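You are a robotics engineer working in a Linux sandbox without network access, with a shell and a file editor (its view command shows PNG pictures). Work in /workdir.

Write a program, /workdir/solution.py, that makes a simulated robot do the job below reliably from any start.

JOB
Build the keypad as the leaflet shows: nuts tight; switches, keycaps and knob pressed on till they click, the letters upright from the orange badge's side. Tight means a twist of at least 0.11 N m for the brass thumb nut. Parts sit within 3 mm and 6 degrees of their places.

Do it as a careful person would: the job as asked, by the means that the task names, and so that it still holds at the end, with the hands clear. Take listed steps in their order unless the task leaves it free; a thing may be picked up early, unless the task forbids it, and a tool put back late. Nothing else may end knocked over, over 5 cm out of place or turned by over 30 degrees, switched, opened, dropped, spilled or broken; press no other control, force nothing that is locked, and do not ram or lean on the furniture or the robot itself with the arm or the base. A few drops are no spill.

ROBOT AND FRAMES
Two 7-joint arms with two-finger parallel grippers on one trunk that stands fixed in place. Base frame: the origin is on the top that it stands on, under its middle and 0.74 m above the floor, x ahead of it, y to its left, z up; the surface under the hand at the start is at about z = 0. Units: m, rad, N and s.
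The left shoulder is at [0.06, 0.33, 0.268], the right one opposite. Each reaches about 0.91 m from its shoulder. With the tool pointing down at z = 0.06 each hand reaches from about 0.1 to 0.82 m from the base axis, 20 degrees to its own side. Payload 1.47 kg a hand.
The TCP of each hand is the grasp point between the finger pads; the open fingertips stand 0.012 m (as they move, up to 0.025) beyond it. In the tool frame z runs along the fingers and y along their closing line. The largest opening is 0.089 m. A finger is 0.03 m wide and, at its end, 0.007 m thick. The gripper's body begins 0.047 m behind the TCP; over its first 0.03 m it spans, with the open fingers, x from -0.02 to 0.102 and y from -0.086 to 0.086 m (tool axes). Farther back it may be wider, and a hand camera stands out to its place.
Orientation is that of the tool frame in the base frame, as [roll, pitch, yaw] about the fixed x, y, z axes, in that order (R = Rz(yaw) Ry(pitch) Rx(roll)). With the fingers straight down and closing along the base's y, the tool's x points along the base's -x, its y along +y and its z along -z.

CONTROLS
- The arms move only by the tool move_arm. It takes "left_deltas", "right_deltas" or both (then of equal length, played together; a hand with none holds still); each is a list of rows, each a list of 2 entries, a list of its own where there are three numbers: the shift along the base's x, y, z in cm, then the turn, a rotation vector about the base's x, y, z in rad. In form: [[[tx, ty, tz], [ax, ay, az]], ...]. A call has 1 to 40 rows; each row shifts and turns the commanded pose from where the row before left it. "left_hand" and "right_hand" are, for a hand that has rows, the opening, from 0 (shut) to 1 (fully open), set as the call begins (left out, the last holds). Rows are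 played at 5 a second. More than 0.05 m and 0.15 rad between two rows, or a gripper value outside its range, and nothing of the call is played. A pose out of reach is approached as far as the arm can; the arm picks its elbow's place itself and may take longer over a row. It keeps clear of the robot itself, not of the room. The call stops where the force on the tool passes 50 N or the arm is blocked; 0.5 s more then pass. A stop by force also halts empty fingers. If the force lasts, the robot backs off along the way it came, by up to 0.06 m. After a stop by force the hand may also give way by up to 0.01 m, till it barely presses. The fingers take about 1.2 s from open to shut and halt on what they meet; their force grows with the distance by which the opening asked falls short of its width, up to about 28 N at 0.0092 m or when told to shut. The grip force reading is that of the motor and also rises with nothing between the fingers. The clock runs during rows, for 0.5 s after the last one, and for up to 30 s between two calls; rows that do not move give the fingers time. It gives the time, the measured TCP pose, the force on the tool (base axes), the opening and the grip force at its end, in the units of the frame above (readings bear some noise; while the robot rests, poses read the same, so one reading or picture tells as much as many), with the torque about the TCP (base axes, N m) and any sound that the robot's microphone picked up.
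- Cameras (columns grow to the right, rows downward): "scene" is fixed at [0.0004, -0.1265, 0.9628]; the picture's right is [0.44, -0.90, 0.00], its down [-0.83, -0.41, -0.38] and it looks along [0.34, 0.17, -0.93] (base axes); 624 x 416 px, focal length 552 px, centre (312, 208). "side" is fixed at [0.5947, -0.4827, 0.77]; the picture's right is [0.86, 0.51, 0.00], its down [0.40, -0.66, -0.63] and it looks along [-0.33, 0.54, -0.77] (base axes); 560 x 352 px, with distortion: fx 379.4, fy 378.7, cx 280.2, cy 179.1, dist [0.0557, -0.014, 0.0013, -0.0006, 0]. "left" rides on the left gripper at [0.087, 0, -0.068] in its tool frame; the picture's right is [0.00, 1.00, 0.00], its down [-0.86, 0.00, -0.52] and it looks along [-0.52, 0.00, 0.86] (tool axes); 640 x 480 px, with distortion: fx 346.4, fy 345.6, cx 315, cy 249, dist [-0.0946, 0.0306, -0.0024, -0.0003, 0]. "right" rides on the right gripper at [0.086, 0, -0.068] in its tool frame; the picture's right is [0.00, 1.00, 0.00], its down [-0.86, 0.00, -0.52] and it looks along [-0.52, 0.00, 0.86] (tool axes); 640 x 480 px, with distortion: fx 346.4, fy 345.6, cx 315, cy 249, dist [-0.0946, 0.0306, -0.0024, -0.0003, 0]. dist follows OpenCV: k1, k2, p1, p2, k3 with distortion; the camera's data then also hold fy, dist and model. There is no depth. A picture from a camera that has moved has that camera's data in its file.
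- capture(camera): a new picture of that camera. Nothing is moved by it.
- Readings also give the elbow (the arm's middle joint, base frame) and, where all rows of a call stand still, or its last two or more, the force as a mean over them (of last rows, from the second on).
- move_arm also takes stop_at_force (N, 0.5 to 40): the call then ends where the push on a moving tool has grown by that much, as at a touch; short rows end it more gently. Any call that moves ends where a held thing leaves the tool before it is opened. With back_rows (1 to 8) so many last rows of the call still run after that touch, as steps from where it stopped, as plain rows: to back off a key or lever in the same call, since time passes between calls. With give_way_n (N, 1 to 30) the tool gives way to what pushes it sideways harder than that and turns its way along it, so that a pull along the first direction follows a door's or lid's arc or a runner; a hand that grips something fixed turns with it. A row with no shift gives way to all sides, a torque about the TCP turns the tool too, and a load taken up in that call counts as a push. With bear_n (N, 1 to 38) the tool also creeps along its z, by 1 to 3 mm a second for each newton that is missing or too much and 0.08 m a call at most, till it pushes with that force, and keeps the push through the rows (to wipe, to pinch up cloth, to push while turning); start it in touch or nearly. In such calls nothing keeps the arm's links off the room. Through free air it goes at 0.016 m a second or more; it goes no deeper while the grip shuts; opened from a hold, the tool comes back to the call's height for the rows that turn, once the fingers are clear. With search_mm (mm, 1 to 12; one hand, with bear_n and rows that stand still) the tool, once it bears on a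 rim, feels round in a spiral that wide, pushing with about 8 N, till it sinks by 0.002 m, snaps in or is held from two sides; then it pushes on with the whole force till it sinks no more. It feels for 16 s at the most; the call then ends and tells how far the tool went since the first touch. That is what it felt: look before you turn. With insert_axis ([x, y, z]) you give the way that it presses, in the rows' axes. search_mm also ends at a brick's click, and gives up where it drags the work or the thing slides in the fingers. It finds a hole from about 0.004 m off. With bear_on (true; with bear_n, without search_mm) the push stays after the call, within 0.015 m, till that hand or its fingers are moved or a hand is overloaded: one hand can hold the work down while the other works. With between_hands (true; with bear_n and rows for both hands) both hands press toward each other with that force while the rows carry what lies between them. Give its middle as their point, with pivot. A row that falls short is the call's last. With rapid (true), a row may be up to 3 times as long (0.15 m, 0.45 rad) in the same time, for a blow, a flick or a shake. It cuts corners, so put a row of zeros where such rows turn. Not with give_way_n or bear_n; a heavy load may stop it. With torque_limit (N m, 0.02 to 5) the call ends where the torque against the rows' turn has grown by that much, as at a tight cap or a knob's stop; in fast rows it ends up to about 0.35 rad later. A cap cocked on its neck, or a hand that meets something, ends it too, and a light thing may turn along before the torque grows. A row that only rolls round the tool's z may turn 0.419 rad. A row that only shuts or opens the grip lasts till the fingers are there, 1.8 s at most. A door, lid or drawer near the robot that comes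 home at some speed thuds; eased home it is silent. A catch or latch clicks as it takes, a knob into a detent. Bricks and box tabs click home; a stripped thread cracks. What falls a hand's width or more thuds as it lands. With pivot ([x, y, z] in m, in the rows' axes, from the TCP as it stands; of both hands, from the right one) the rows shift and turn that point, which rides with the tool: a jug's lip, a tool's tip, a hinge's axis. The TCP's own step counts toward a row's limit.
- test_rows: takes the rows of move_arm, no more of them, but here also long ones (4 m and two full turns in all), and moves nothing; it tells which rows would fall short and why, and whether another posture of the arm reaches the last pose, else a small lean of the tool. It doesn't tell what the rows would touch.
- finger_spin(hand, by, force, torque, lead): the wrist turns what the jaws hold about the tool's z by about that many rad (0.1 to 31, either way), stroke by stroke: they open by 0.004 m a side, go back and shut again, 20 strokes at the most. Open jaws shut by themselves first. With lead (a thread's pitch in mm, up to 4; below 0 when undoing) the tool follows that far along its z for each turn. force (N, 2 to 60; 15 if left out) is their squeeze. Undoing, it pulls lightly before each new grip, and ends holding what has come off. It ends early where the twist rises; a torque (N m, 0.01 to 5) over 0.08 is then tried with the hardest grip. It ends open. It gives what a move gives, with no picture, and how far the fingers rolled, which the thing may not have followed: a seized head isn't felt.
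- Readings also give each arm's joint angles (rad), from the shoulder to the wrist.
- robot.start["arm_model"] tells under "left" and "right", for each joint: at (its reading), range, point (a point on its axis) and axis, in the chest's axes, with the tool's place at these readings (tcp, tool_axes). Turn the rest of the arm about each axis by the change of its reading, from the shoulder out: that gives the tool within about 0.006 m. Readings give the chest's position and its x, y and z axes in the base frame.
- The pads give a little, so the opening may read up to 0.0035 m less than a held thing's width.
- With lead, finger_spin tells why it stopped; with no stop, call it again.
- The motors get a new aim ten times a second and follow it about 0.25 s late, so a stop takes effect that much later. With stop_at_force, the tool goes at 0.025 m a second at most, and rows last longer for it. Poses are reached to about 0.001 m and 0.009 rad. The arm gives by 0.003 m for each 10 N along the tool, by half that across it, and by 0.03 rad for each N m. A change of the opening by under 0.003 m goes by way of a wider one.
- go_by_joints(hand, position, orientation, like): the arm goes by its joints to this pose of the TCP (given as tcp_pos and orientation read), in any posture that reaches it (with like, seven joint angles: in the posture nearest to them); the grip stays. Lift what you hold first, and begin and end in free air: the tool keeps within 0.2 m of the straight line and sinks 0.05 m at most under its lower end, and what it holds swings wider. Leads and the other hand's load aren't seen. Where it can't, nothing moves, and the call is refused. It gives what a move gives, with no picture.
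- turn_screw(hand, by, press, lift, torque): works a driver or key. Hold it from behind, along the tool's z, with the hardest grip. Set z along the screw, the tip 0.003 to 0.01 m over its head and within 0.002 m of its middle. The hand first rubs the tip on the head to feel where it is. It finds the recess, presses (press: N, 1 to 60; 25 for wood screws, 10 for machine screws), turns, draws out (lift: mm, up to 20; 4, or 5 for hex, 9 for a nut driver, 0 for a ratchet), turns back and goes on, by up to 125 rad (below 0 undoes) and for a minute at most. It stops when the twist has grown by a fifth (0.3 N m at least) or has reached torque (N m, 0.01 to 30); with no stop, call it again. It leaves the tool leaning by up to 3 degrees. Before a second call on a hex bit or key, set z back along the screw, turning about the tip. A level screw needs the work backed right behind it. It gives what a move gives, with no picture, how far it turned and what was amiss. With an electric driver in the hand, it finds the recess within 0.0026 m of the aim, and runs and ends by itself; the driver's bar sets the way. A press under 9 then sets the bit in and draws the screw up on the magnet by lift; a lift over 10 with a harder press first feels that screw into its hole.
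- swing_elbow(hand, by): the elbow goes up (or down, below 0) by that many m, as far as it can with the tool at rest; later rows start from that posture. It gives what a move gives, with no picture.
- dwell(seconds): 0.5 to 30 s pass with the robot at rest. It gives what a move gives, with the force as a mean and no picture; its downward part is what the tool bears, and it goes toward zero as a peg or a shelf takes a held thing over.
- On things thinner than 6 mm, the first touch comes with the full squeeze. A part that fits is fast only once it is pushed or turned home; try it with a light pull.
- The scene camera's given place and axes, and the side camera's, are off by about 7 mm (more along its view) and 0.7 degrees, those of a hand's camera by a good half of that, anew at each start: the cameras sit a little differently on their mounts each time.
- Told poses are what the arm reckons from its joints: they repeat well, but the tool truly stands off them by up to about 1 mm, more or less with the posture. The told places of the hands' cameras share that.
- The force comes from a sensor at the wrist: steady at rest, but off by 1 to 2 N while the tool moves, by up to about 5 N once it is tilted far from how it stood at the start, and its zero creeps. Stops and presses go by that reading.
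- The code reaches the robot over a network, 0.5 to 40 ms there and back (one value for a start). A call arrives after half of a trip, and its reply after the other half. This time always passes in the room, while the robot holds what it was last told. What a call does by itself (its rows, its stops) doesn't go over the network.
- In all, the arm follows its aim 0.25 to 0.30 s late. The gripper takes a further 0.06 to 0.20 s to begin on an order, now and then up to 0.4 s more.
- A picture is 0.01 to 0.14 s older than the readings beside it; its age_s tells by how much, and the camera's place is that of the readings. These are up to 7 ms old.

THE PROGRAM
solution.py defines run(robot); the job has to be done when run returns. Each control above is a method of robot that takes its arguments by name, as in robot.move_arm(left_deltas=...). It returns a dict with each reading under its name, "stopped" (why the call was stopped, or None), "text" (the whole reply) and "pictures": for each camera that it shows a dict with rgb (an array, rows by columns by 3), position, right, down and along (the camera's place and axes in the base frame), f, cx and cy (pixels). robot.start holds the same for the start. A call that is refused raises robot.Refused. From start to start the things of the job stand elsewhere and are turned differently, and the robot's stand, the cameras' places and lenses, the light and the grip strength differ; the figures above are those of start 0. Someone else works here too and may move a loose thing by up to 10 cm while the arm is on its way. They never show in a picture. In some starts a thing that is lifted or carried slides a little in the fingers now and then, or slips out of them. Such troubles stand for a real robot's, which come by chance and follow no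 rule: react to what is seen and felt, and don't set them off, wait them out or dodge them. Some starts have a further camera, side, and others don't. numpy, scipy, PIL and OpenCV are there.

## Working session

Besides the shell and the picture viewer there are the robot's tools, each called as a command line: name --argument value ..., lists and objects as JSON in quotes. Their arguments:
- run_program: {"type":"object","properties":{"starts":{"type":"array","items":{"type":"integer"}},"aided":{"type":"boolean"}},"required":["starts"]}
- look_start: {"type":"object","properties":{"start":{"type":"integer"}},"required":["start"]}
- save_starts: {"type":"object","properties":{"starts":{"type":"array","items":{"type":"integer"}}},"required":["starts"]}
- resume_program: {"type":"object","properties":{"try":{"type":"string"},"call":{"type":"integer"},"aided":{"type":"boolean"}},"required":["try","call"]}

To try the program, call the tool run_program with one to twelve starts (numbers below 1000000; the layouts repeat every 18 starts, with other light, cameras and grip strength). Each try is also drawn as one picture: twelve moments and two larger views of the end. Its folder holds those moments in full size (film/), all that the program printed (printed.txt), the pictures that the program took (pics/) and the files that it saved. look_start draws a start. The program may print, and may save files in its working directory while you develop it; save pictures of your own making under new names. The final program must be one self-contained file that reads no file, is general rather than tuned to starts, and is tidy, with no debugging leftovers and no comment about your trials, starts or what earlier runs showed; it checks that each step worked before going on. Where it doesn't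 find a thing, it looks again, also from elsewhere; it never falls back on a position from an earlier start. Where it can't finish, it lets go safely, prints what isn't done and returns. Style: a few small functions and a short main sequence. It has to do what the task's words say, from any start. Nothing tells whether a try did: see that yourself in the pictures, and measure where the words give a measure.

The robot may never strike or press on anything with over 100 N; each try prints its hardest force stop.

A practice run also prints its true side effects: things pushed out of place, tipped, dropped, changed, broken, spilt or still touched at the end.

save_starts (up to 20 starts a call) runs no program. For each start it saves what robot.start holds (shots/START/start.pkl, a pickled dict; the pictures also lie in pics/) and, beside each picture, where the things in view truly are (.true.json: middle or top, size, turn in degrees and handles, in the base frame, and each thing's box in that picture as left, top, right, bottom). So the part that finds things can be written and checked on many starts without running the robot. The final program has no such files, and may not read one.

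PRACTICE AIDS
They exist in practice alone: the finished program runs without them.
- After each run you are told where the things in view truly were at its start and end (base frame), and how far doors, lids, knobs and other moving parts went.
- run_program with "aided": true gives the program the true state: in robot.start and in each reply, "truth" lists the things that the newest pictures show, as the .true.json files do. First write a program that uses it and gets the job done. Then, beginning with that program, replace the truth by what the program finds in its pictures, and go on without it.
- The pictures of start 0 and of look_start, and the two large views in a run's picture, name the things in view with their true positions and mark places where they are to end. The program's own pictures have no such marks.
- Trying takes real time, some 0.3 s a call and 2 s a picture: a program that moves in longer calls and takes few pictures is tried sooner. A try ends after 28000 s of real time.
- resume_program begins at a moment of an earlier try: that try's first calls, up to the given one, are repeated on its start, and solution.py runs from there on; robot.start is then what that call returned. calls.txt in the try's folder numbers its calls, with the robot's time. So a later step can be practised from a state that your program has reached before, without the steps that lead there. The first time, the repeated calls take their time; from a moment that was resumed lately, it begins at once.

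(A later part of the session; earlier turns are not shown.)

run_program --starts '[19,20,23,25,26,28,29,30,33,34,35,21]' --aided true

```text
start 19: the program ran to its end; ended at 139 s after 103 calls; force stops 0; side effects: pressed on wallx- with the arm or base; picture: runs/018_start19/film.png
truly, at the start (base frame, m): keypad base middle [0.271, -0.022, 0.022], turned -159.0 degrees; foam strip middle [0.413, 0.12, 0.019], turned -90.0 degrees; keypad circuit board middle [0.413, -0.1, 0.027], turned -90.0 degrees; switch plate middle [0.335, 0.288, 0.02], turned 0.0 degrees; brass thumb nut middle [0.147, 0.194, 0.006], turned 110.0 degrees; brass thumb nut middle [0.235, 0.215, 0.014], turned 73.0 degrees; key switch middle [0.18, 0.274, 0.007], turned 159.0 degrees; key switch middle [0.135, 0.081, 0.008], turned -162.0 degrees; key switch middle [0.151, 0.352, 0.008], turned 106.0 degrees; key switch middle [0.255, -0.3, 0.008], turned 19.0 degrees; key switch middle [0.324, -0.159, 0.016], turned 18.0 degrees; red keycap middle [0.193, -0.157, 0.011], turned 125.0 degrees; green keycap middle [0.259, 0.077, 0.014], turned -16.0 degrees; yellow keycap middle [0.132, -0.19, 0.006], turned -134.0 degrees; blue keycap middle [0.256, -0.212, 0.014], turned -123.0 degrees; white keycap middle [0.294, -0.294, 0.006], turned 95.0 degrees
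truly, at the end (base frame, m): keypad base middle [0.271, -0.022, 0.022], turned -159.0 degrees; foam strip middle [0.413, 0.12, 0.019], turned -90.0 degrees; keypad circuit board middle [0.413, -0.1, 0.027], turned -90.0 degrees; switch plate middle [0.335, 0.288, 0.02], turned 0.0 degrees; brass thumb nut middle [0.147, 0.194, 0.006], turned 110.0 degrees; brass thumb nut middle [0.235, 0.215, 0.014], turned 73.0 degrees; key switch middle [0.18, 0.274, 0.007], turned 159.0 degrees; key switch middle [0.135, 0.081, 0.008], turned -162.0 degrees; key switch middle [0.151, 0.352, 0.008], turned 106.0 degrees; key switch middle [0.255, -0.3, 0.008], turned 19.0 degrees; key switch middle [0.324, -0.159, 0.016], turned 18.0 degrees; red keycap middle [0.193, -0.157, 0.011], turned 125.0 degrees; green keycap middle [0.259, 0.077, 0.014], turned -16.0 degrees; yellow keycap middle [0.132, -0.19, 0.006], turned -134.0 degrees; blue keycap middle [0.256, -0.212, 0.014], turned -123.0 degrees; white keycap middle [0.294, -0.294, 0.006], turned 95.0 degrees

start 20: the program crashed; ended at 4 s after 2 calls; force stops 0; side effects: none; picture: runs/018_start20/film.png
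truly, at the start (base frame, m): keypad base middle [0.315, 0.05, 0.022], turned -90.0 degrees; foam strip middle [0.413, 0.12, 0.019], turned -90.0 degrees; keypad circuit board middle [0.347, -0.11, 0.018], turned 3.0 degrees; switch plate middle [0.335, 0.288, 0.02], turned 0.0 degrees; brass thumb nut middle [0.193, -0.087, 0.008], turned -83.0 degrees; brass thumb nut middle [0.166, 0.045, 0.006], turned -21.0 degrees; key switch middle [0.205, 0.358, 0.008], turned -32.0 degrees; key switch middle [0.451, 0.372, 0.008], turned 69.0 degrees; key switch middle [0.256, -0.197, 0.016], turned -149.0 degrees; key switch middle [0.166, -0.243, 0.008], turned 25.0 degrees; key switch middle [0.169, 0.22, 0.008], turned -117.0 degrees; red keycap middle [0.15, -0.102, 0.006], turned -124.0 degrees; green keycap middle [0.271, -0.158, 0.014], turned 122.0 degrees; yellow keycap middle [0.185, -0.009, 0.006], turned 106.0 degrees; blue keycap middle [0.122, 0.195, 0.006], turned 47.0 degrees; white keycap middle [0.206, 0.058, 0.014], turned 58.0 degrees
truly, at the end (base frame, m): keypad base middle [0.315, 0.05, 0.022], turned -90.0 degrees; foam strip middle [0.413, 0.12, 0.019], turned -90.0 degrees; keypad circuit board middle [0.347, -0.11, 0.018], turned 3.0 degrees; switch plate middle [0.335, 0.288, 0.02], turned 0.0 degrees; brass thumb nut middle [0.193, -0.087, 0.008], turned -83.0 degrees; brass thumb nut middle [0.166, 0.045, 0.006], turned -21.0 degrees; key switch middle [0.205, 0.358, 0.008], turned -32.0 degrees; key switch middle [0.451, 0.372, 0.008], turned 69.0 degrees; key switch middle [0.256, -0.197, 0.016], turned -149.0 degrees; key switch middle [0.166, -0.243, 0.008], turned 25.0 degrees; key switch middle [0.169, 0.22, 0.008], turned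 -117.0 degrees; red keycap middle [0.15, -0.102, 0.006], turned -124.0 degrees; green keycap middle [0.271, -0.158, 0.014], turned 122.0 degrees; yellow keycap middle [0.185, -0.009, 0.006], turned 106.0 degrees; blue keycap middle [0.122, 0.195, 0.006], turned 47.0 degrees; white keycap middle [0.206, 0.058, 0.014], turned 58.0 degrees
Traceback (most recent call last):
  File "solution.py", line 611, in run
    for h in hands: h.park()
                    ~~~~~~^^
  File "solution.py", line 555, in park
    self.go(hand_pose([0.27, 0.44 * self.sign, 0.27], turns(8)))
    ~~~~~~~^^^^^^^^^^^^^^^^^^^^^^^^^^^^^^^^^^^^^^^^^^^^^^^^^^^^^
  File "solution.py", line 551, in go
    raise Trouble(f'the {self.side} arm finds no way to where it is needed')
<run_path>.Trouble: the left arm finds no way to where it is needed

start 23: the program crashed; ended at 5 s after 3 calls; force stops 0; side effects: none; picture: runs/018_start23/film.png
truly, at the start (base frame, m): keypad base middle [0.1, -0.155, 0.018], turned 113.0 degrees; foam strip middle [0.363, -0.03, 0.019], turned -90.0 degrees; keypad circuit board middle [0.291, -0.338, 0.018], turned 3.0 degrees; switch plate middle [0.285, 0.138, 0.02], turned 0.0 degrees; brass thumb nut middle [0.088, -0.024, 0.006], turned 95.0 degrees; brass thumb nut middle [0.262, -0.015, 0.014], turned -74.0 degrees; key switch middle [0.142, 0.052, 0.012], turned 137.0 degrees; key switch middle [0.281, 0.19, 0.008], turned 69.0 degrees; key switch middle [0.302, -0.194, 0.016], turned -106.0 degrees; key switch middle [0.102, 0.058, 0.008], turned 39.0 degrees; key switch middle [0.266, -0.052, 0.016], turned -59.0 degrees; red keycap middle [0.149, -0.451, 0.006], turned 23.0 degrees; green keycap middle [0.243, -0.09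, 0.014], turned 43.0 degrees; yellow keycap middle [0.282, -0.371, 0.014], turned -19.0 degrees; blue keycap middle [0.221, 0.001, 0.014], turned 159.0 degrees; white keycap middle [0.269, -0.141, 0.014], turned -149.0 degrees
truly, at the end (base frame, m): keypad base middle [0.1, -0.155, 0.018], turned 113.0 degrees; foam strip middle [0.363, -0.03, 0.019], turned -90.0 degrees; keypad circuit board middle [0.291, -0.338, 0.018], turned 3.0 degrees; switch plate middle [0.285, 0.138, 0.02], turned 0.0 degrees; brass thumb nut middle [0.088, -0.024, 0.006], turned 95.0 degrees; brass thumb nut middle [0.262, -0.015, 0.014], turned -74.0 degrees; key switch middle [0.142, 0.052, 0.012], turned 137.0 degrees; key switch middle [0.281, 0.19, 0.008], turned 69.0 degrees; key switch middle [0.302, -0.194, 0.016], turned -106.0 degrees; key switch middle [0.102, 0.058, 0.008], turned 39.0 degrees; key switch middle [0.266, -0.052, 0.016], turned -59.0 degrees; red keycap middle [0.149, -0.451, 0.006], turned 23.0 degrees; green keycap middle [0.243, -0.09, 0.014], turned 43.0 degrees; yellow keycap middle [0.282, -0.371, 0.014], turned -19.0 degrees; blue keycap middle [0.221, 0.001, 0.014], turned 159.0 degrees; white keycap middle [0.269, -0.141, 0.014], turned -149.0 degrees
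Traceback (most recent call last):
  File "solution.py", line 611, in run
    for h in hands: h.park()
                    ~~~~~~^^
  File "solution.py", line 555, in park
    self.go(hand_pose([0.27, 0.44 * self.sign, 0.27], turns(8)))
    ~~~~~~~^^^^^^^^^^^^^^^^^^^^^^^^^^^^^^^^^^^^^^^^^^^^^^^^^^^^^
  File "solution.py", line 551, in go
    raise Trouble(f'the {self.side} arm finds no way to where it is needed')
<run_path>.Trouble: the right arm finds no way to where it is needed

start 25: the program ran to its end; ended at 139 s after 103 calls; force stops 0; side effects: none; picture: runs/018_start25/film.png
truly, at the start (base frame, m): keypad base middle [0.33, -0.057, 0.022], turned -104.0 degrees; foam strip middle [0.413, 0.02, 0.019], turned -90.0 degrees; keypad circuit board middle [0.413, -0.2, 0.027], turned -90.0 degrees; switch plate middle [0.335, 0.188, 0.02], turned 0.0 degrees; brass thumb nut middle [0.137, -0.076, 0.006], turned 63.0 degrees; brass thumb nut middle [0.154, 0.138, 0.006], turned -125.0 degrees; key switch middle [0.167, -0.003, 0.008], turned -83.0 degrees; key switch middle [0.312, 0.083, 0.016], turned 24.0 degrees; key switch middle [0.179, 0.164, 0.007], turned -82.0 degrees; key switch middle [0.32, 0.306, 0.008], turned 84.0 degrees; key switch middle [0.127, -0.03, 0.008], turned 35.0 degrees; red keycap middle [0.269, -0.314, 0.014], turned -164.0 degrees; green keycap middle [0.237, -0.136, 0.014], turned 16.0 degrees; yellow keycap middle [0.202, -0.232, 0.014], turned -10.0 degrees; blue keycap middle [0.319, -0.351, 0.006], turned -102.0 degrees; white keycap middle [0.34, -0.254, 0.014], turned 130.0 degrees
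truly, at the end (base frame, m): keypad base middle [0.33, -0.057, 0.022], turned -104.0 degrees; foam strip middle [0.413, 0.02, 0.019], turned -90.0 degrees; keypad circuit board middle [0.413, -0.2, 0.027], turned -90.0 degrees; switch plate middle [0.335, 0.188, 0.02], turned 0.0 degrees; brass thumb nut middle [0.137, -0.076, 0.006], turned 63.0 degrees; brass thumb nut middle [0.154, 0.138, 0.006], turned -125.0 degrees; key switch middle [0.167, -0.003, 0.008], turned -83.0 degrees; key switch middle [0.312, 0.083, 0.016], turned 24.0 degrees; key switch middle [0.179, 0.164, 0.007], turned -82.0 degrees; key switch middle [0.32, 0.306, 0.008], turned 84.0 degrees; key switch middle [0.127, -0.03, 0.008], turned 35.0 degrees; red keycap middle [0.269, -0.314, 0.014], turned -164.0 degrees; green keycap middle [0.237, -0.136, 0.014], turned 16.0 degrees; yellow keycap middle [0.202, -0.232, 0.014], turned -10.0 degrees; blue keycap middle [0.319, -0.351, 0.006], turned -102.0 degrees; white keycap middle [0.26, -0.219, 0.014], turned 121.0 degrees

start 26: the program ran to its end; ended at 143 s after 108 calls; force stops 0; side effects: none; picture: runs/018_start26/film.png
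truly, at the start (base frame, m): keypad base middle [0.265, 0.0, 0.022], turned -90.0 degrees; foam strip middle [0.363, 0.07, 0.019], turned -90.0 degrees; keypad circuit board middle [0.363, -0.15, 0.027], turned -90.0 degrees; switch plate middle [0.285, 0.238, 0.02], turned 0.0 degrees; brass thumb nut middle [0.319, -0.018, 0.014], turned -88.0 degrees; brass thumb nut middle [0.183, -0.069, 0.014], turned 7.0 degrees; key switch middle [0.139, -0.038, 0.009], turned 49.0 degrees; key switch middle [0.051, -0.161, 0.008], turned -47.0 degrees; key switch middle [0.106, 0.001, 0.008], turned -48.0 degrees; key switch middle [0.19, -0.134, 0.016], turned 132.0 degrees; key switch middle [0.135, 0.164, 0.007], turned 92.0 degrees; red keycap middle [0.202, 0.075, 0.014], turned 16.0 degrees; green keycap middle [0.161, -0.244, 0.014], turned -163.0 degrees; yellow keycap middle [0.074, -0.2, 0.006], turned 134.0 degrees; blue keycap middle [0.305, -0.141, 0.014], turned 30.0 degrees; white keycap middle [0.109, 0.052, 0.006], turned 126.0 degrees
truly, at the end (base frame, m): keypad base middle [0.265, 0.0, 0.022], turned -90.0 degrees; foam strip middle [0.363, 0.07, 0.019], turned -90.0 degrees; keypad circuit board middle [0.363, -0.15, 0.027], turned -90.0 degrees; switch plate middle [0.285, 0.238, 0.02], turned 0.0 degrees; brass thumb nut middle [0.319, -0.018, 0.014], turned -88.0 degrees; brass thumb nut middle [0.183, -0.069, 0.014], turned 7.0 degrees; key switch middle [0.139, -0.038, 0.009], turned 49.0 degrees; key switch middle [0.048, -0.168, 0.008], turned -53.0 degrees; key switch middle [0.106, 0.001, 0.008], turned -48.0 degrees; key switch middle [0.19, -0.134, 0.016], turned 132.0 degrees; key switch middle [0.135, 0.164, 0.007], turned 92.0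 degrees; red keycap middle [0.202, 0.075, 0.014], turned 16.0 degrees; green keycap middle [0.161, -0.244, 0.014], turned -163.0 degrees; yellow keycap middle [0.074, -0.2, 0.006], turned 134.0 degrees; blue keycap middle [0.305, -0.141, 0.014], turned 30.0 degrees; white keycap middle [0.109, 0.052, 0.006], turned 126.0 degrees

start 28: the program crashed; ended at 6 s after 3 calls; force stops 0; side effects: none; picture: runs/018_start28/film.png
truly, at the start (base frame, m): keypad base middle [0.271, -0.024, 0.021], turned 12.0 degrees; foam strip middle [0.413, -0.03, 0.019], turned -90.0 degrees; keypad circuit board middle [0.234, -0.373, 0.018], turned -145.0 degrees; switch plate middle [0.335, 0.138, 0.02], turned 0.0 degrees; brass thumb nut middle [0.176, 0.161, 0.006], turned -74.0 degrees; brass thumb nut middle [0.067, 0.081, 0.006], turned -78.0 degrees; key switch middle [0.36, 0.191, 0.009], turned 63.0 degrees; key switch middle [0.213, -0.218, 0.016], turned 174.0 degrees; key switch middle [0.409, 0.275, 0.008], turned 40.0 degrees; key switch middle [0.178, 0.086, 0.007], turned 172.0 degrees; key switch middle [0.09, -0.021, 0.008], turned -172.0 degrees; red keycap middle [0.217, -0.437, 0.006], turned 111.0 degrees; green keycap middle [0.463, -0.437, 0.006], turned 38.0 degrees; yellow keycap middle [0.336, -0.151, 0.014], turned -120.0 degrees; blue keycap middle [0.365, -0.277, 0.014], turned -175.0 degrees; white keycap middle [0.14, -0.01, 0.006], turned -158.0 degrees
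truly, at the end (base frame, m): keypad base middle [0.271, -0.024, 0.021], turned 12.0 degrees; foam strip middle [0.413, -0.03, 0.019], turned -90.0 degrees; keypad circuit board middle [0.234, -0.373, 0.018], turned -145.0 degrees; switch plate middle [0.335, 0.138, 0.02], turned 0.0 degrees; brass thumb nut middle [0.176, 0.161, 0.006], turned -74.0 degrees; brass thumb nut middle [0.067, 0.081, 0.006], turned -78.0 degrees; key switch middle [0.36, 0.191, 0.009], turned 63.0 degrees; key switch middle [0.213, -0.218, 0.016], turned 174.0 degrees; key switch middle [0.409, 0.275, 0.008], turned 40.0 degrees; key switch middle [0.178, 0.086, 0.007], turned 172.0 degrees; key switch middle [0.09, -0.021, 0.008], turned -172.0 degrees; red keycap middle [0.217, -0.437, 0.006], turned 111.0 degrees; green keycap middle [0.463, -0.437, 0.006], turned 38.0 degrees; yellow keycap middle [0.336, -0.151, 0.014], turned -120.0 degrees; blue keycap middle [0.365, -0.277, 0.014], turned -175.0 degrees; white keycap middle [0.14, -0.01, 0.006], turned -158.0 degrees
Traceback (most recent call last):
  File "solution.py", line 611, in run
    for h in hands: h.park()
                    ~~~~~~^^
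  File "solution.py", line 555, in park
    self.go(hand_pose([0.27, 0.44 * self.sign, 0.27], turns(8)))
    ~~~~~~~^^^^^^^^^^^^^^^^^^^^^^^^^^^^^^^^^^^^^^^^^^^^^^^^^^^^^
  File "solution.py", line 551, in go
    raise Trouble(f'the {self.side} arm finds no way to where it is needed')
<run_path>.Trouble: the right arm finds no way to where it is needed

start 29: the program ran to its end; ended at 151 s after 105 calls; force stops 0; side effects: none; picture: runs/018_start29/film.png
truly, at the start (base frame, m): keypad base middle [0.296, -0.101, 0.022], turned 88.0 degrees; foam strip middle [0.413, 0.02, 0.019], turned -90.0 degrees; keypad circuit board middle [0.38, -0.248, 0.023], turned -92.0 degrees; switch plate middle [0.335, 0.188, 0.02], turned 0.0 degrees; brass thumb nut middle [0.363, -0.081, 0.014], turned -14.0 degrees; brass thumb nut middle [0.101, -0.021, 0.006], turned 79.0 degrees; key switch middle [0.231, -0.16, 0.016], turned 36.0 degrees; key switch middle [0.223, 0.0, 0.016], turned 92.0 degrees; key switch middle [0.179, 0.045, 0.007], turned -1.0 degrees; key switch middle [0.212, -0.255, 0.016], turned 162.0 degrees; key switch middle [0.154, -0.011, 0.008], turned 124.0 degrees; red keycap middle [0.34, -0.344, 0.006], turned -126.0 degrees; green keycap middle [0.166, -0.132, 0.006], turned 19.0 degrees; yellow keycap middle [0.233, -0.292, 0.014], turned 137.0 degrees; blue keycap middle [0.29, -0.32, 0.014], turned 137.0 degrees; white keycap middle [0.125, -0.142, 0.006], turned -28.0 degrees
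truly, at the end (base frame, m): keypad base middle [0.296, -0.101, 0.022], turned 88.0 degrees; foam strip middle [0.413, 0.02, 0.019], turned -90.0 degrees; keypad circuit board middle [0.38, -0.248, 0.023], turned -92.0 degrees; switch plate middle [0.335, 0.188, 0.02], turned 0.0 degrees; brass thumb nut middle [0.363, -0.081, 0.014], turned -14.0 degrees; brass thumb nut middle [0.101, -0.021, 0.006], turned 79.0 degrees; key switch middle [0.231, -0.16, 0.016], turned 36.0 degrees; key switch middle [0.223, 0.0, 0.016], turned 92.0 degrees; key switch middle [0.179, 0.045, 0.007], turned -1.0 degrees; key switch middle [0.212, -0.255, 0.016], turned 162.0 degrees; key switch middle [0.154, -0.011, 0.008], turned 124.0 degrees; red keycap middle [0.34, -0.344, 0.006], turned -126.0 degrees; green keycap middle [0.166, -0.132, 0.006], turned 19.0 degrees; yellow keycap middle [0.233, -0.292, 0.014], turned 137.0 degrees; blue keycap middle [0.29, -0.32, 0.014], turned 137.0 degrees; white keycap middle [0.125, -0.142, 0.006], turned -28.0 degrees

start 30: the program ran to its end; ended at 144 s after 107 calls; force stops 0; side effects: none; picture: runs/018_start30/film.png
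truly, at the start (base frame, m): keypad base middle [0.265, 0.0, 0.022], turned -90.0 degrees; foam strip middle [0.363, 0.07, 0.019], turned -90.0 degrees; keypad circuit board middle [0.317, -0.3, 0.015], turned -166.0 degrees; switch plate middle [0.285, 0.238, 0.02], turned 0.0 degrees; brass thumb nut middle [0.072, 0.009, 0.006], turned 180.0 degrees; brass thumb nut middle [0.387, -0.083, 0.014], turned -103.0 degrees; key switch middle [0.113, -0.029, 0.008], turned 142.0 degrees; key switch middle [0.203, 0.011, 0.016], turned -61.0 degrees; key switch middle [0.099, 0.214, 0.008], turned 0.0 degrees; key switch middle [0.126, -0.163, 0.007], turned -81.0 degrees; key switch middle [0.311, -0.193, 0.016], turned 37.0 degrees; red keycap middle [0.212, -0.191, 0.014], turned -7.0 degrees; green keycap middle [0.118, 0.054, 0.006], turned -70.0 degrees; yellow keycap middle [0.292, -0.136, 0.014], turned 128.0 degrees; blue keycap middle [0.07, -0.257, 0.006], turned -113.0 degrees; white keycap middle [0.119, 0.102, 0.006], turned -98.0 degrees
truly, at the end (base frame, m): keypad base middle [0.265, 0.0, 0.022], turned -90.0 degrees; foam strip middle [0.363, 0.07, 0.019], turned -90.0 degrees; keypad circuit board middle [0.317, -0.3, 0.015], turned -166.0 degrees; switch plate middle [0.285, 0.238, 0.02], turned 0.0 degrees; brass thumb nut middle [0.072, 0.009, 0.006], turned 180.0 degrees; brass thumb nut middle [0.387, -0.083, 0.014], turned -103.0 degrees; key switch middle [0.113, -0.029, 0.008], turned 142.0 degrees; key switch middle [0.203, 0.011, 0.016], turned -61.0 degrees; key switch middle [0.099, 0.214, 0.008], turned 0.0 degrees; key switch middle [0.126, -0.163, 0.007], turned -81.0 degrees; key switch middle [0.311, -0.193, 0.016], turned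 37.0 degrees; red keycap middle [0.212, -0.191, 0.014], turned -7.0 degrees; green keycap middle [0.118, 0.054, 0.006], turned -70.0 degrees; yellow keycap middle [0.292, -0.136, 0.014], turned 128.0 degrees; blue keycap middle [0.07, -0.257, 0.006], turned -113.0 degrees; white keycap middle [0.119, 0.102, 0.006], turned -98.0 degrees

start 33: the program crashed; ended at 5 s after 3 calls; force stops 0; side effects: none; picture: runs/018_start33/film.png
truly, at the start (base frame, m): keypad base middle [0.315, 0.0, 0.022], turned -90.0 degrees; foam strip middle [0.413, 0.07, 0.019], turned -90.0 degrees; keypad circuit board middle [0.333, -0.19, 0.023], turned -1.0 degrees; switch plate middle [0.335, 0.238, 0.02], turned 0.0 degrees; brass thumb nut middle [0.157, -0.143, 0.006], turned 116.0 degrees; brass thumb nut middle [0.109, 0.154, 0.006], turned 111.0 degrees; key switch middle [0.366, -0.084, 0.016], turned 135.0 degrees; key switch middle [0.248, -0.128, 0.016], turned 49.0 degrees; key switch middle [0.284, -0.124, 0.016], turned -157.0 degrees; key switch middle [0.438, -0.051, 0.016], turned 59.0 degrees; key switch middle [0.393, -0.257, 0.016], turned 21.0 degrees; red keycap middle [0.124, 0.063, 0.006], turned -40.0 degrees; green keycap middle [0.194, 0.079, 0.012], turned -149.0 degrees; yellow keycap middle [0.242, 0.029, 0.014], turned -54.0 degrees; blue keycap middle [0.186, -0.083, 0.006], turned 168.0 degrees; white keycap middle [0.321, -0.285, 0.012], turned -34.0 degrees
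truly, at the end (base frame, m): keypad base middle [0.315, 0.0, 0.022], turned -90.0 degrees; foam strip middle [0.413, 0.07, 0.019], turned -90.0 degrees; keypad circuit board middle [0.333, -0.19, 0.023], turned -1.0 degrees; switch plate middle [0.335, 0.238, 0.02], turned 0.0 degrees; brass thumb nut middle [0.157, -0.143, 0.006], turned 116.0 degrees; brass thumb nut middle [0.109, 0.154, 0.006], turned 111.0 degrees; key switch middle [0.366, -0.084, 0.016], turned 135.0 degrees; key switch middle [0.248, -0.128, 0.016], turned 49.0 degrees; key switch middle [0.284, -0.124, 0.016], turned -157.0 degrees; key switch middle [0.438, -0.051, 0.016], turned 59.0 degrees; key switch middle [0.393, -0.257, 0.016], turned 21.0 degrees; red keycap middle [0.124, 0.063, 0.006], turned -40.0 degrees; green keycap middle [0.194, 0.079, 0.012], turned -149.0 degrees; yellow keycap middle [0.242, 0.029, 0.014], turned -54.0 degrees; blue keycap middle [0.186, -0.083, 0.006], turned 168.0 degrees; white keycap middle [0.321, -0.285, 0.012], turned -34.0 degrees
Traceback (most recent call last):
  File "solution.py", line 611, in run
    for h in hands: h.park()
                    ~~~~~~^^
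  File "solution.py", line 555, in park
    self.go(hand_pose([0.27, 0.44 * self.sign, 0.27], turns(8)))
    ~~~~~~~^^^^^^^^^^^^^^^^^^^^^^^^^^^^^^^^^^^^^^^^^^^^^^^^^^^^^
  File "solution.py", line 551, in go
    raise Trouble(f'the {self.side} arm finds no way to where it is needed')
<run_path>.Trouble: the right arm finds no way to where it is needed

start 34: the program ran to its end; ended at 142 s after 106 calls; force stops 0; side effects: none; picture: runs/018_start34/film.png
truly, at the start (base frame, m): keypad base middle [0.315, -0.05, 0.022], turned -90.0 degrees; foam strip middle [0.413, 0.02, 0.019], turned -90.0 degrees; keypad circuit board middle [0.413, -0.2, 0.027], turned -90.0 degrees; switch plate middle [0.335, 0.188, 0.02], turned 0.0 degrees; brass thumb nut middle [0.115, -0.013, 0.006], turned 108.0 degrees; brass thumb nut middle [0.22, 0.283, 0.006], turned -96.0 degrees; key switch middle [0.258, -0.009, 0.016], turned 19.0 degrees; key switch middle [0.122, -0.155, 0.008], turned -94.0 degrees; key switch middle [0.352, -0.297, 0.016], turned 163.0 degrees; key switch middle [0.368, -0.043, 0.016], turned 30.0 degrees; key switch middle [0.178, -0.326, 0.007], turned -48.0 degrees; red keycap middle [0.139, -0.236, 0.006], turned 66.0 degrees; green keycap middle [0.201, -0.183, 0.014], turned -54.0 degrees; yellow keycap middle [0.431, -0.366, 0.006], turned 72.0 degrees; blue keycap middle [0.187, -0.085, 0.006], turned 44.0 degrees; white keycap middle [0.241, -0.224, 0.014], turned -141.0 degrees
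truly, at the end (base frame, m): keypad base middle [0.315, -0.05, 0.022], turned -90.0 degrees; foam strip middle [0.413, 0.02, 0.019], turned -90.0 degrees; keypad circuit board middle [0.413, -0.2, 0.027], turned -90.0 degrees; switch plate middle [0.335, 0.188, 0.02], turned 0.0 degrees; brass thumb nut middle [0.115, -0.013, 0.006], turned 108.0 degrees; brass thumb nut middle [0.22, 0.283, 0.006], turned -96.0 degrees; key switch middle [0.258, -0.009, 0.016], turned 19.0 degrees; key switch middle [0.122, -0.155, 0.008], turned -94.0 degrees; key switch middle [0.352, -0.297, 0.016], turned 163.0 degrees; key switch middle [0.368, -0.043, 0.016], turned 30.0 degrees; key switch middle [0.178, -0.326, 0.007], turned -48.0 degrees; red keycap middle [0.139, -0.236, 0.006], turned 66.0 degrees; green keycap middle [0.201, -0.183, 0.014], turned -54.0 degrees; yellow keycap middle [0.431, -0.366, 0.006], turned 72.0 degrees; blue keycap middle [0.187, -0.085, 0.006], turned 44.0 degrees; white keycap middle [0.241, -0.224, 0.014], turned -141.0 degrees

start 35: the program ran to its end; ended at 143 s after 112 calls; force stops 0; side effects: none; picture: runs/018_start35/film.png
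truly, at the start (base frame, m): keypad base middle [0.265, 0.0, 0.022], turned -90.0 degrees; foam strip middle [0.363, 0.07, 0.019], turned -90.0 degrees; keypad circuit board middle [0.344, -0.134, 0.026], turned -90.0 degrees; switch plate middle [0.285, 0.238, 0.02], turned 0.0 degrees; brass thumb nut middle [0.122, -0.007, 0.006], turned 6.0 degrees; key switch middle [0.21, 0.157, 0.016], turned -94.0 degrees; key switch middle [0.212, -0.056, 0.016], turned -173.0 degrees; key switch middle [0.169, -0.26, 0.016], turned -18.0 degrees; key switch middle [0.102, -0.095, 0.008], turned 60.0 degrees; key switch middle [0.446, -0.236, 0.008], turned 67.0 degrees; red keycap middle [0.356, -0.356, 0.006], turned 57.0 degrees; green keycap middle [0.207, 0.042, 0.014], turned 49.0 degrees; yellow keycap middle [0.06, -0.118, 0.006], turned -41.0 degrees; blue keycap middle [0.144, 0.123, 0.012], turned -122.0 degrees; white keycap middle [0.391, -0.311, 0.006], turned -71.0 degrees; volume knob middle [0.278, -0.362, 0.008], turned 130.0 degrees
truly, at the end (base frame, m): keypad base middle [0.265, 0.0, 0.022], turned -90.0 degrees; foam strip middle [0.363, 0.07, 0.019], turned -90.0 degrees; keypad circuit board middle [0.344, -0.134, 0.026], turned -90.0 degrees; switch plate middle [0.285, 0.238, 0.02], turned 0.0 degrees; brass thumb nut middle [0.122, -0.007, 0.006], turned 6.0 degrees; key switch middle [0.21, 0.157, 0.016], turned -94.0 degrees; key switch middle [0.212, -0.056, 0.016], turned -173.0 degrees; key switch middle [0.169, -0.26, 0.016], turned -18.0 degrees; key switch middle [0.102, -0.095, 0.008], turned 60.0 degrees; key switch middle [0.446, -0.236, 0.008], turned 67.0 degrees; red keycap middle [0.356, -0.356, 0.006], turned 57.0 degrees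; green keycap middle [0.207, 0.042, 0.014], turned 49.0 degrees; yellow keycap middle [0.06, -0.118, 0.006], turned -41.0 degrees; blue keycap middle [0.144, 0.123, 0.012], turned -122.0 degrees; white keycap middle [0.391, -0.311, 0.006], turned -71.0 degrees; volume knob middle [0.273, -0.353, 0.008], turned 121.0 degrees

start 21: the program ran to its end; ended at 146 s after 107 calls; force stops 0; side effects: none; picture: runs/018_start21/film.png
truly, at the start (base frame, m): keypad base middle [0.295, -0.101, 0.022], turned 81.0 degrees; foam strip middle [0.413, -0.03, 0.019], turned -90.0 degrees; keypad circuit board middle [0.413, -0.25, 0.027], turned -90.0 degrees; switch plate middle [0.335, 0.138, 0.02], turned 0.0 degrees; brass thumb nut middle [0.118, -0.03, 0.006], turned 66.0 degrees; brass thumb nut middle [0.078, -0.022, 0.006], turned 117.0 degrees; key switch middle [0.139, 0.013, 0.008], turned -91.0 degrees; key switch middle [0.271, 0.074, 0.016], turned 33.0 degrees; key switch middle [0.474, 0.195, 0.008], turned -41.0 degrees; key switch middle [0.217, -0.306, 0.016], turned -161.0 degrees; key switch middle [0.21, 0.051, 0.016], turned -117.0 degrees; red keycap middle [0.368, -0.107, 0.014], turned -165.0 degrees; green keycap middle [0.208, -0.261, 0.014], turned 119.0 degrees; yellow keycap middle [0.215, -0.116, 0.014], turned 142.0 degrees; blue keycap middle [0.213, -0.183, 0.014], turned -7.0 degrees; white keycap middle [0.143, -0.201, 0.006], turned -12.0 degrees
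truly, at the end (base frame, m): keypad base middle [0.295, -0.101, 0.022], turned 81.0 degrees; foam strip middle [0.413, -0.03, 0.019], turned -90.0 degrees; keypad circuit board middle [0.413, -0.25, 0.027], turned -90.0 degrees; switch plate middle [0.335, 0.138, 0.02], turned 0.0 degrees; brass thumb nut middle [0.118, -0.03, 0.006], turned 66.0 degrees; brass thumb nut middle [0.078, -0.022, 0.006], turned 117.0 degrees; key switch middle [0.139, 0.013, 0.008], turned -91.0 degrees; key switch middle [0.271, 0.074, 0.016], turned 33.0 degrees; key switch middle [0.474, 0.195, 0.008], turned -41.0 degrees; key switch middle [0.217, -0.306, 0.016], turned -161.0 degrees; key switch middle [0.21, 0.051, 0.016], turned -117.0 degrees; red keycap middle [0.368, -0.107, 0.014], turned -165.0 degrees; green keycap middle [0.208, -0.261, 0.014], turned 119.0 degrees; yellow keycap middle [0.215, -0.116, 0.014], turned 142.0 degrees; blue keycap middle [0.213, -0.183, 0.014], turned -7.0 degrees; white keycap middle [0.143, -0.201, 0.006], turned -12.0 degrees
```

```bash
cd /workdir; for s in 20 23 28 33 19; do echo == $s; head -5 runs/018_start$s/out.txt | cut -c1-230; done; grep -h 'REFUSED\|TROUBLE\|mount' runs/018_*/out.txt | cut -c1-220; awk '{for(i=1;i<=NF;i++) if($i=="el" && ($(i+1)>0.46||$(i+1)<-0.46)) print FILENAME,$0}' runs/018_*/out.txt | cut -c1-220 | head -20; tail -qn1 runs/018_*/out.txt | sed 's/.* t //'
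```

```text
== 20
  #1 mo l [300.1 300.1 299.9] yaw 0 lean -0  F[-0.4 -0.2 -0.2] Tz 0.0 w 88.7 q [1.15, -1.12, -0.58, 2.47, -0.52, 1.69, -2.34] el 0.56 t 1/2/0  
  #2 mo r [ 300.2 -299.   300.8] yaw 0 lean -0  F[-0.2  0.   0. ] Tz 0.01 w 88.7 q [0.65, -0.9, -0.34, 2.49, -0.26, 1.52, -2.7] el -0.46 t 4/4/0  
== 23
  #1 mo l [300.3 299.9 299.7] yaw -0 lean 0  F[ 0.  -0.1 -0.1] Tz 0.01 w 88.7 q [0.5, -0.87, -0.25, 2.5, -0.18, 1.5, -2.8] el 0.43 t 2/2/0  
  #2 mo r [ 299.4 -300.5  299.9] yaw 0 lean -0  F[-0.4  0.  -0.2] Tz 0.0 w 88.7 q [1.11, -1.1, -0.56, 2.47, -0.5, 1.68, -2.37] el -0.56 t 3/3/0  
  #3 go l [270.2 440.4 269.9] yaw 45 lean -0  F[0.3 0.2 0.2] Tz -0.01 w 88.7 q [-0.42, -0.87, -0.04, 2.6, -0.04, 1.4, -2.8] el 0.25 t 5/5/0  
== 28
  #1 mo l [299.1 299.7 299.7] yaw -0 lean -0  F[ 0.   0.2 -0.1] Tz 0.0 w 88.7 q [0.82, -0.96, -0.43, 2.49, -0.35, 1.57, -2.58] el 0.50 t 2/2/0  
  #2 mo r [ 299.  -300.2  300.2] yaw -0 lean -0  F[-0.2  0.   0. ] Tz -0.01 w 88.7 q [1.1, -1.09, -0.56, 2.47, -0.5, 1.67, -2.38] el -0.56 t 4/4/0  
  #3 go l [270.3 440.  270.2] yaw 45 lean -0  F[0.  0.1 0.1] Tz 0.0 w 88.7 q [-0.42, -0.87, -0.04, 2.61, -0.04, 1.4, -2.8] el 0.25 t 6/6/0  
== 33
  #1 mo l [299.9 300.3 299.5] yaw 0 lean -0  F[ 0.1 -0.1 -0.2] Tz 0.0 w 88.8 q [0.84, -0.97, -0.44, 2.49, -0.36, 1.57, -2.57] el 0.50 t 2/2/0  
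  #2 mo r [ 299.8 -300.2  299.6] yaw 0 lean -0  F[ 0.  -0.7 -0.1] Tz 0.0 w 88.8 q [1.07, -1.08, -0.55, 2.48, -0.48, 1.66, -2.4] el -0.55 t 3/4/0  
  #3 go l [270.  440.  269.4] yaw 45 lean 0  F[0.3 0.1 0.3] Tz 0.0 w 88.8 q [-0.42, -0.87, -0.04, 2.61, -0.03, 1.4, -2.8] el 0.25 t 5/6/0  
== 19
  #1 mo l [299.9 299.9 300. ] yaw 0 lean -0  F[ 0.   0.  -0.1] Tz 0.0 w 88.8 q [0.55, -0.88, -0.28, 2.5, -0.21, 1.51, -2.76] el 0.44 t 2/2/0  
  #2 mo r [ 317.  -288.5  306.2] yaw 0 lean -1  F[ 0.1 -0.2  0. ] Tz 0.0 w 88.8 q [1.05, -0.99, -0.55, 2.44, -0.46, 1.59, -2.44] el -0.54 t 6/5/0 stopped in row 4 (right hand): the arm was blocked (forearm  ['the right forearm lea
  #3 go l [269.5 440.5 269.6] yaw 45 lean 0  F[-0.3 -0.2  0.1] Tz 0.0 w 88.8 q [-0.42, -0.87, -0.05, 2.61, -0.03, 1.4, -2.8] el 0.25 t 8/8/0  ['hardest press of base, trunk or arm so far: 185 N', 'stops so far: 1']
  #4 go r [ 270.3 -440.3  269.4] yaw -90 lean 0  F[ 0.5 -0.2  0.1] Tz 0.0 w 88.8 q [-0.49, -0.87, 0.0, 2.61, 0.0, 1.4, -2.06] el -0.24 t 10/11/0  ['hardest press of base, trunk or arm so far: 185 N', 'stops so far: 1']
  #5 go l [299.9  89.5 270. ] yaw 0 lean 0  F[ 0.1 -0.1  0.1] Tz 0.0 w 88.8 q [0.79, -0.47, -0.0, 2.36, -0.0, 1.25, -2.35] el 0.39 t 12/13/0  ['hardest press of base, trunk or arm so far: 185 N', 'stops so far: 1']
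mount [1.9 1.6 4.3] 0.39 529
mount [-3.8 -1.3  0.6] 0.31 503
  #35 go_by_joints l REFUSED [163.  342.9  36.3] [0.22, -0.31, 0.0, 3.03, -0.21, 1.02, 3.0] it found no way there; nothing moved
mount [ 1.9 -1.4 -2.2] 0.31 520
mount [-2.2 -2.7  4.2] 0.21 498
mount [-4.4 -1.3 -5.3] 0.19 551
mount [-0.6 -4.8 -1.4] 0.18 494
mount [-2.1 -0.7 -0.6] 0.31 512
mount [ 3.5  2.2 -2.2] 0.16 554
mount [ 2.2 -0.   4.8] 0.22 506
mount [-1.7  0.8  1.4] 0.18 516
mount [-2.   1.6  4. ] 0.18 508
mount [ 3.   0.4 -5.3] 0.16 535
  #39 go_by_joints l REFUSED [101.  206.8  38.9] [1.35, -0.55, 0.0, 3.13, -0.09, 0.9, 3.0] it found no way there; nothing moved
  #96 go_by_joints r REFUSED [ 116.5 -233.5   64.4] [0.77, -0.4, 0.0, 2.98, 0.15, 1.16, -3.0] it found no way there; nothing moved
mount [-0.7 -1.3 -1.6] 0.33 550
mount [ 3.9 -1.8 -1.1] 0.17 526
  #86 go_by_joints r REFUSED [ 150.9 -233.6   32.5] [0.72, -0.49, 0.0, 3.12, 0.09, 0.86, -3.01] it found no way there; nothing moved
  #97 go_by_joints r REFUSED [ 191.2 -341.2   87.4] [-0.42, -0.9, 0.0, 3.13, 0.22, 1.21, 0.52] it found no way there; nothing moved
mount [ 0.9  1.2 -2.6] 0.44 541
mount [-3.1 -1.  -5.7] 0.33 532
  #37 go_by_joints l REFUSED [184.9 339.3  78.3] [0.14, -0.81, 0.0, 3.12, -0.14, 1.16, 2.84] it found no way there; nothing moved
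runs/018_start19/out.txt   #2 mo r [ 317.  -288.5  306.2] yaw 0 lean -1  F[ 0.1 -0.2  0. ] Tz 0.0 w 88.8 q [1.05, -0.99, -0.55, 2.44, -0.46, 1.59, -2.44] el -0.54 t 6/5/0 stopped in row 4 (right hand): the arm was blocke
runs/018_start20/out.txt   #1 mo l [300.1 300.1 299.9] yaw 0 lean -0  F[-0.4 -0.2 -0.2] Tz 0.0 w 88.7 q [1.15, -1.12, -0.58, 2.47, -0.52, 1.69, -2.34] el 0.56 t 1/2/0  
runs/018_start23/out.txt   #2 mo r [ 299.4 -300.5  299.9] yaw 0 lean -0  F[-0.4  0.  -0.2] Tz 0.0 w 88.7 q [1.11, -1.1, -0.56, 2.47, -0.5, 1.68, -2.37] el -0.56 t 3/3/0  
runs/018_start25/out.txt   #2 mo r [ 300.2 -299.8  299.8] yaw 0 lean 0  F[ 0.2  0.1 -0.1] Tz 0.0 w 88.8 q [0.86, -0.97, -0.45, 2.48, -0.37, 1.58, -2.56] el -0.51 t 4/4/0  ['head pan, tilt: [-0.03, 1.121]']
runs/018_start26/out.txt   #1 mo l [300.5 300.4 299.3] yaw 0 lean -0  F[0.2 0.1 0. ] Tz 0.0 w 88.9 q [0.84, -0.97, -0.45, 2.49, -0.36, 1.57, -2.56] el 0.51 t 2/2/0  ['head pan, tilt: [0.15, 1.199]']
runs/018_start26/out.txt   #2 mo r [ 300.6 -299.6  300.2] yaw 0 lean 0  F[ 0.5  0.5 -0.2] Tz 0.0 w 88.9 q [0.84, -0.96, -0.45, 2.48, -0.36, 1.57, -2.56] el -0.51 t 4/5/0  ['head pan, tilt: [0.15, 1.199]']
runs/018_start26/out.txt   #99 go r [  70.8 -208.    55.8] yaw -90 lean -20  F[-0.1 -0.2  0.2] Tz -0.02 w 88.9 q [1.49, -0.68, 0.04, 3.13, 0.0, 1.03, -0.06] el -0.47 t 130/214/4  ['head pan, tilt: [0.15, 1.199]']
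runs/018_start26/out.txt   #104 go r [ 178.9 -229.4  146.4] yaw -150 lean 0  F[ 0.2  0.2 -0.1] Tz 0.0 w 88.9 q [0.69, -1.33, 0.01, 3.11, 0.01, 1.36, 0.17] el -0.50 t 139/225/4  ['head pan, tilt: [0.15, 1.199]']
runs/018_start28/out.txt   #1 mo l [299.1 299.7 299.7] yaw -0 lean -0  F[ 0.   0.2 -0.1] Tz 0.0 w 88.7 q [0.82, -0.96, -0.43, 2.49, -0.35, 1.57, -2.58] el 0.50 t 2/2/0  
runs/018_start28/out.txt   #2 mo r [ 299.  -300.2  300.2] yaw -0 lean -0  F[-0.2  0.   0. ] Tz -0.01 w 88.7 q [1.1, -1.09, -0.56, 2.47, -0.5, 1.67, -2.38] el -0.56 t 4/4/0  
runs/018_start30/out.txt   #42 go l [ 97.4 188.   88.8] yaw 90 lean -20  F[-0.2  0.3 -0.1] Tz -0.01 w 88.9 q [1.38, -0.67, 0.02, 3.02, -0.05, 1.14, -0.15] el 0.47 t 58/94/2  ['head pan, tilt: [0.07, 1.187]']
runs/018_start30/out.txt   #99 go r [ 122.5 -223.   122.3] yaw -150 lean -20  F[ 0.8  0.6 -0.5] Tz 0.0 w 88.9 q [0.82, -0.94, 0.02, 3.04, 0.12, 1.38, 0.26] el -0.48 t 136/221/4  ['head pan, tilt: [0.07, 1.187]']
runs/018_start33/out.txt   #1 mo l [299.9 300.3 299.5] yaw 0 lean -0  F[ 0.1 -0.1 -0.2] Tz 0.0 w 88.8 q [0.84, -0.97, -0.44, 2.49, -0.36, 1.57, -2.57] el 0.50 t 2/2/0  
runs/018_start33/out.txt   #2 mo r [ 299.8 -300.2  299.6] yaw 0 lean -0  F[ 0.  -0.7 -0.1] Tz 0.0 w 88.8 q [1.07, -1.08, -0.55, 2.48, -0.48, 1.66, -2.4] el -0.55 t 3/4/0  
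runs/018_start34/out.txt   #1 mo l [299.2 299.9 299.7] yaw -0 lean -0  F[0.1 0.3 0. ] Tz 0.01 w 88.8 q [0.83, -0.96, -0.44, 2.49, -0.35, 1.57, -2.58] el 0.50 t 2/2/0  
runs/018_start34/out.txt   #76 go r [ 191.4 -183.8   96.2] yaw -150 lean 0  F[0.7 0.  0.1] Tz 0.0 w 88.8 q [0.83, -0.91, 0.01, 3.13, 0.02, 0.92, 0.3] el -0.48 t 106/168/3  
runs/018_start35/out.txt   #1 mo l [299.7 300.  299.9] yaw 0 lean 0  F[0.1 0.2 0.2] Tz 0.0 w 88.8 q [0.77, -0.94, -0.4, 2.49, -0.32, 1.55, -2.62] el 0.49 t 2/2/0  
runs/018_start35/out.txt   #2 mo r [ 300.  -300.1  300.2] yaw 0 lean -0  F[ 0.  -0.3  0.1] Tz -0.01 w 88.8 q [0.89, -0.99, -0.47, 2.48, -0.39, 1.59, -2.53] el -0.52 t 3/4/0  
runs/018_start35/out.txt   #96 go r [ 185.7 -253.7  146.7] yaw -150 lean -0  F[ 0.2 -0.4 -0.1] Tz 0.01 w 88.8 q [0.54, -1.4, 0.01, 3.12, 0.01, 1.41, 0.02] el -0.47 t 124/225/4  
139/218/4  ['hardest press of base, trunk or arm so far: 185 N', 'stops so far: 1']
4/4/0  
146/236/4  
5/5/0  
139/236/4  ['head pan, tilt: [-0.03, 1.121]']
142/231/4  ['head pan, tilt: [0.15, 1.199]']
6/6/0  
151/233/4  
144/236/4  ['head pan, tilt: [0.07, 1.187]']
5/6/0  
142/224/4  
143/255/4  
```

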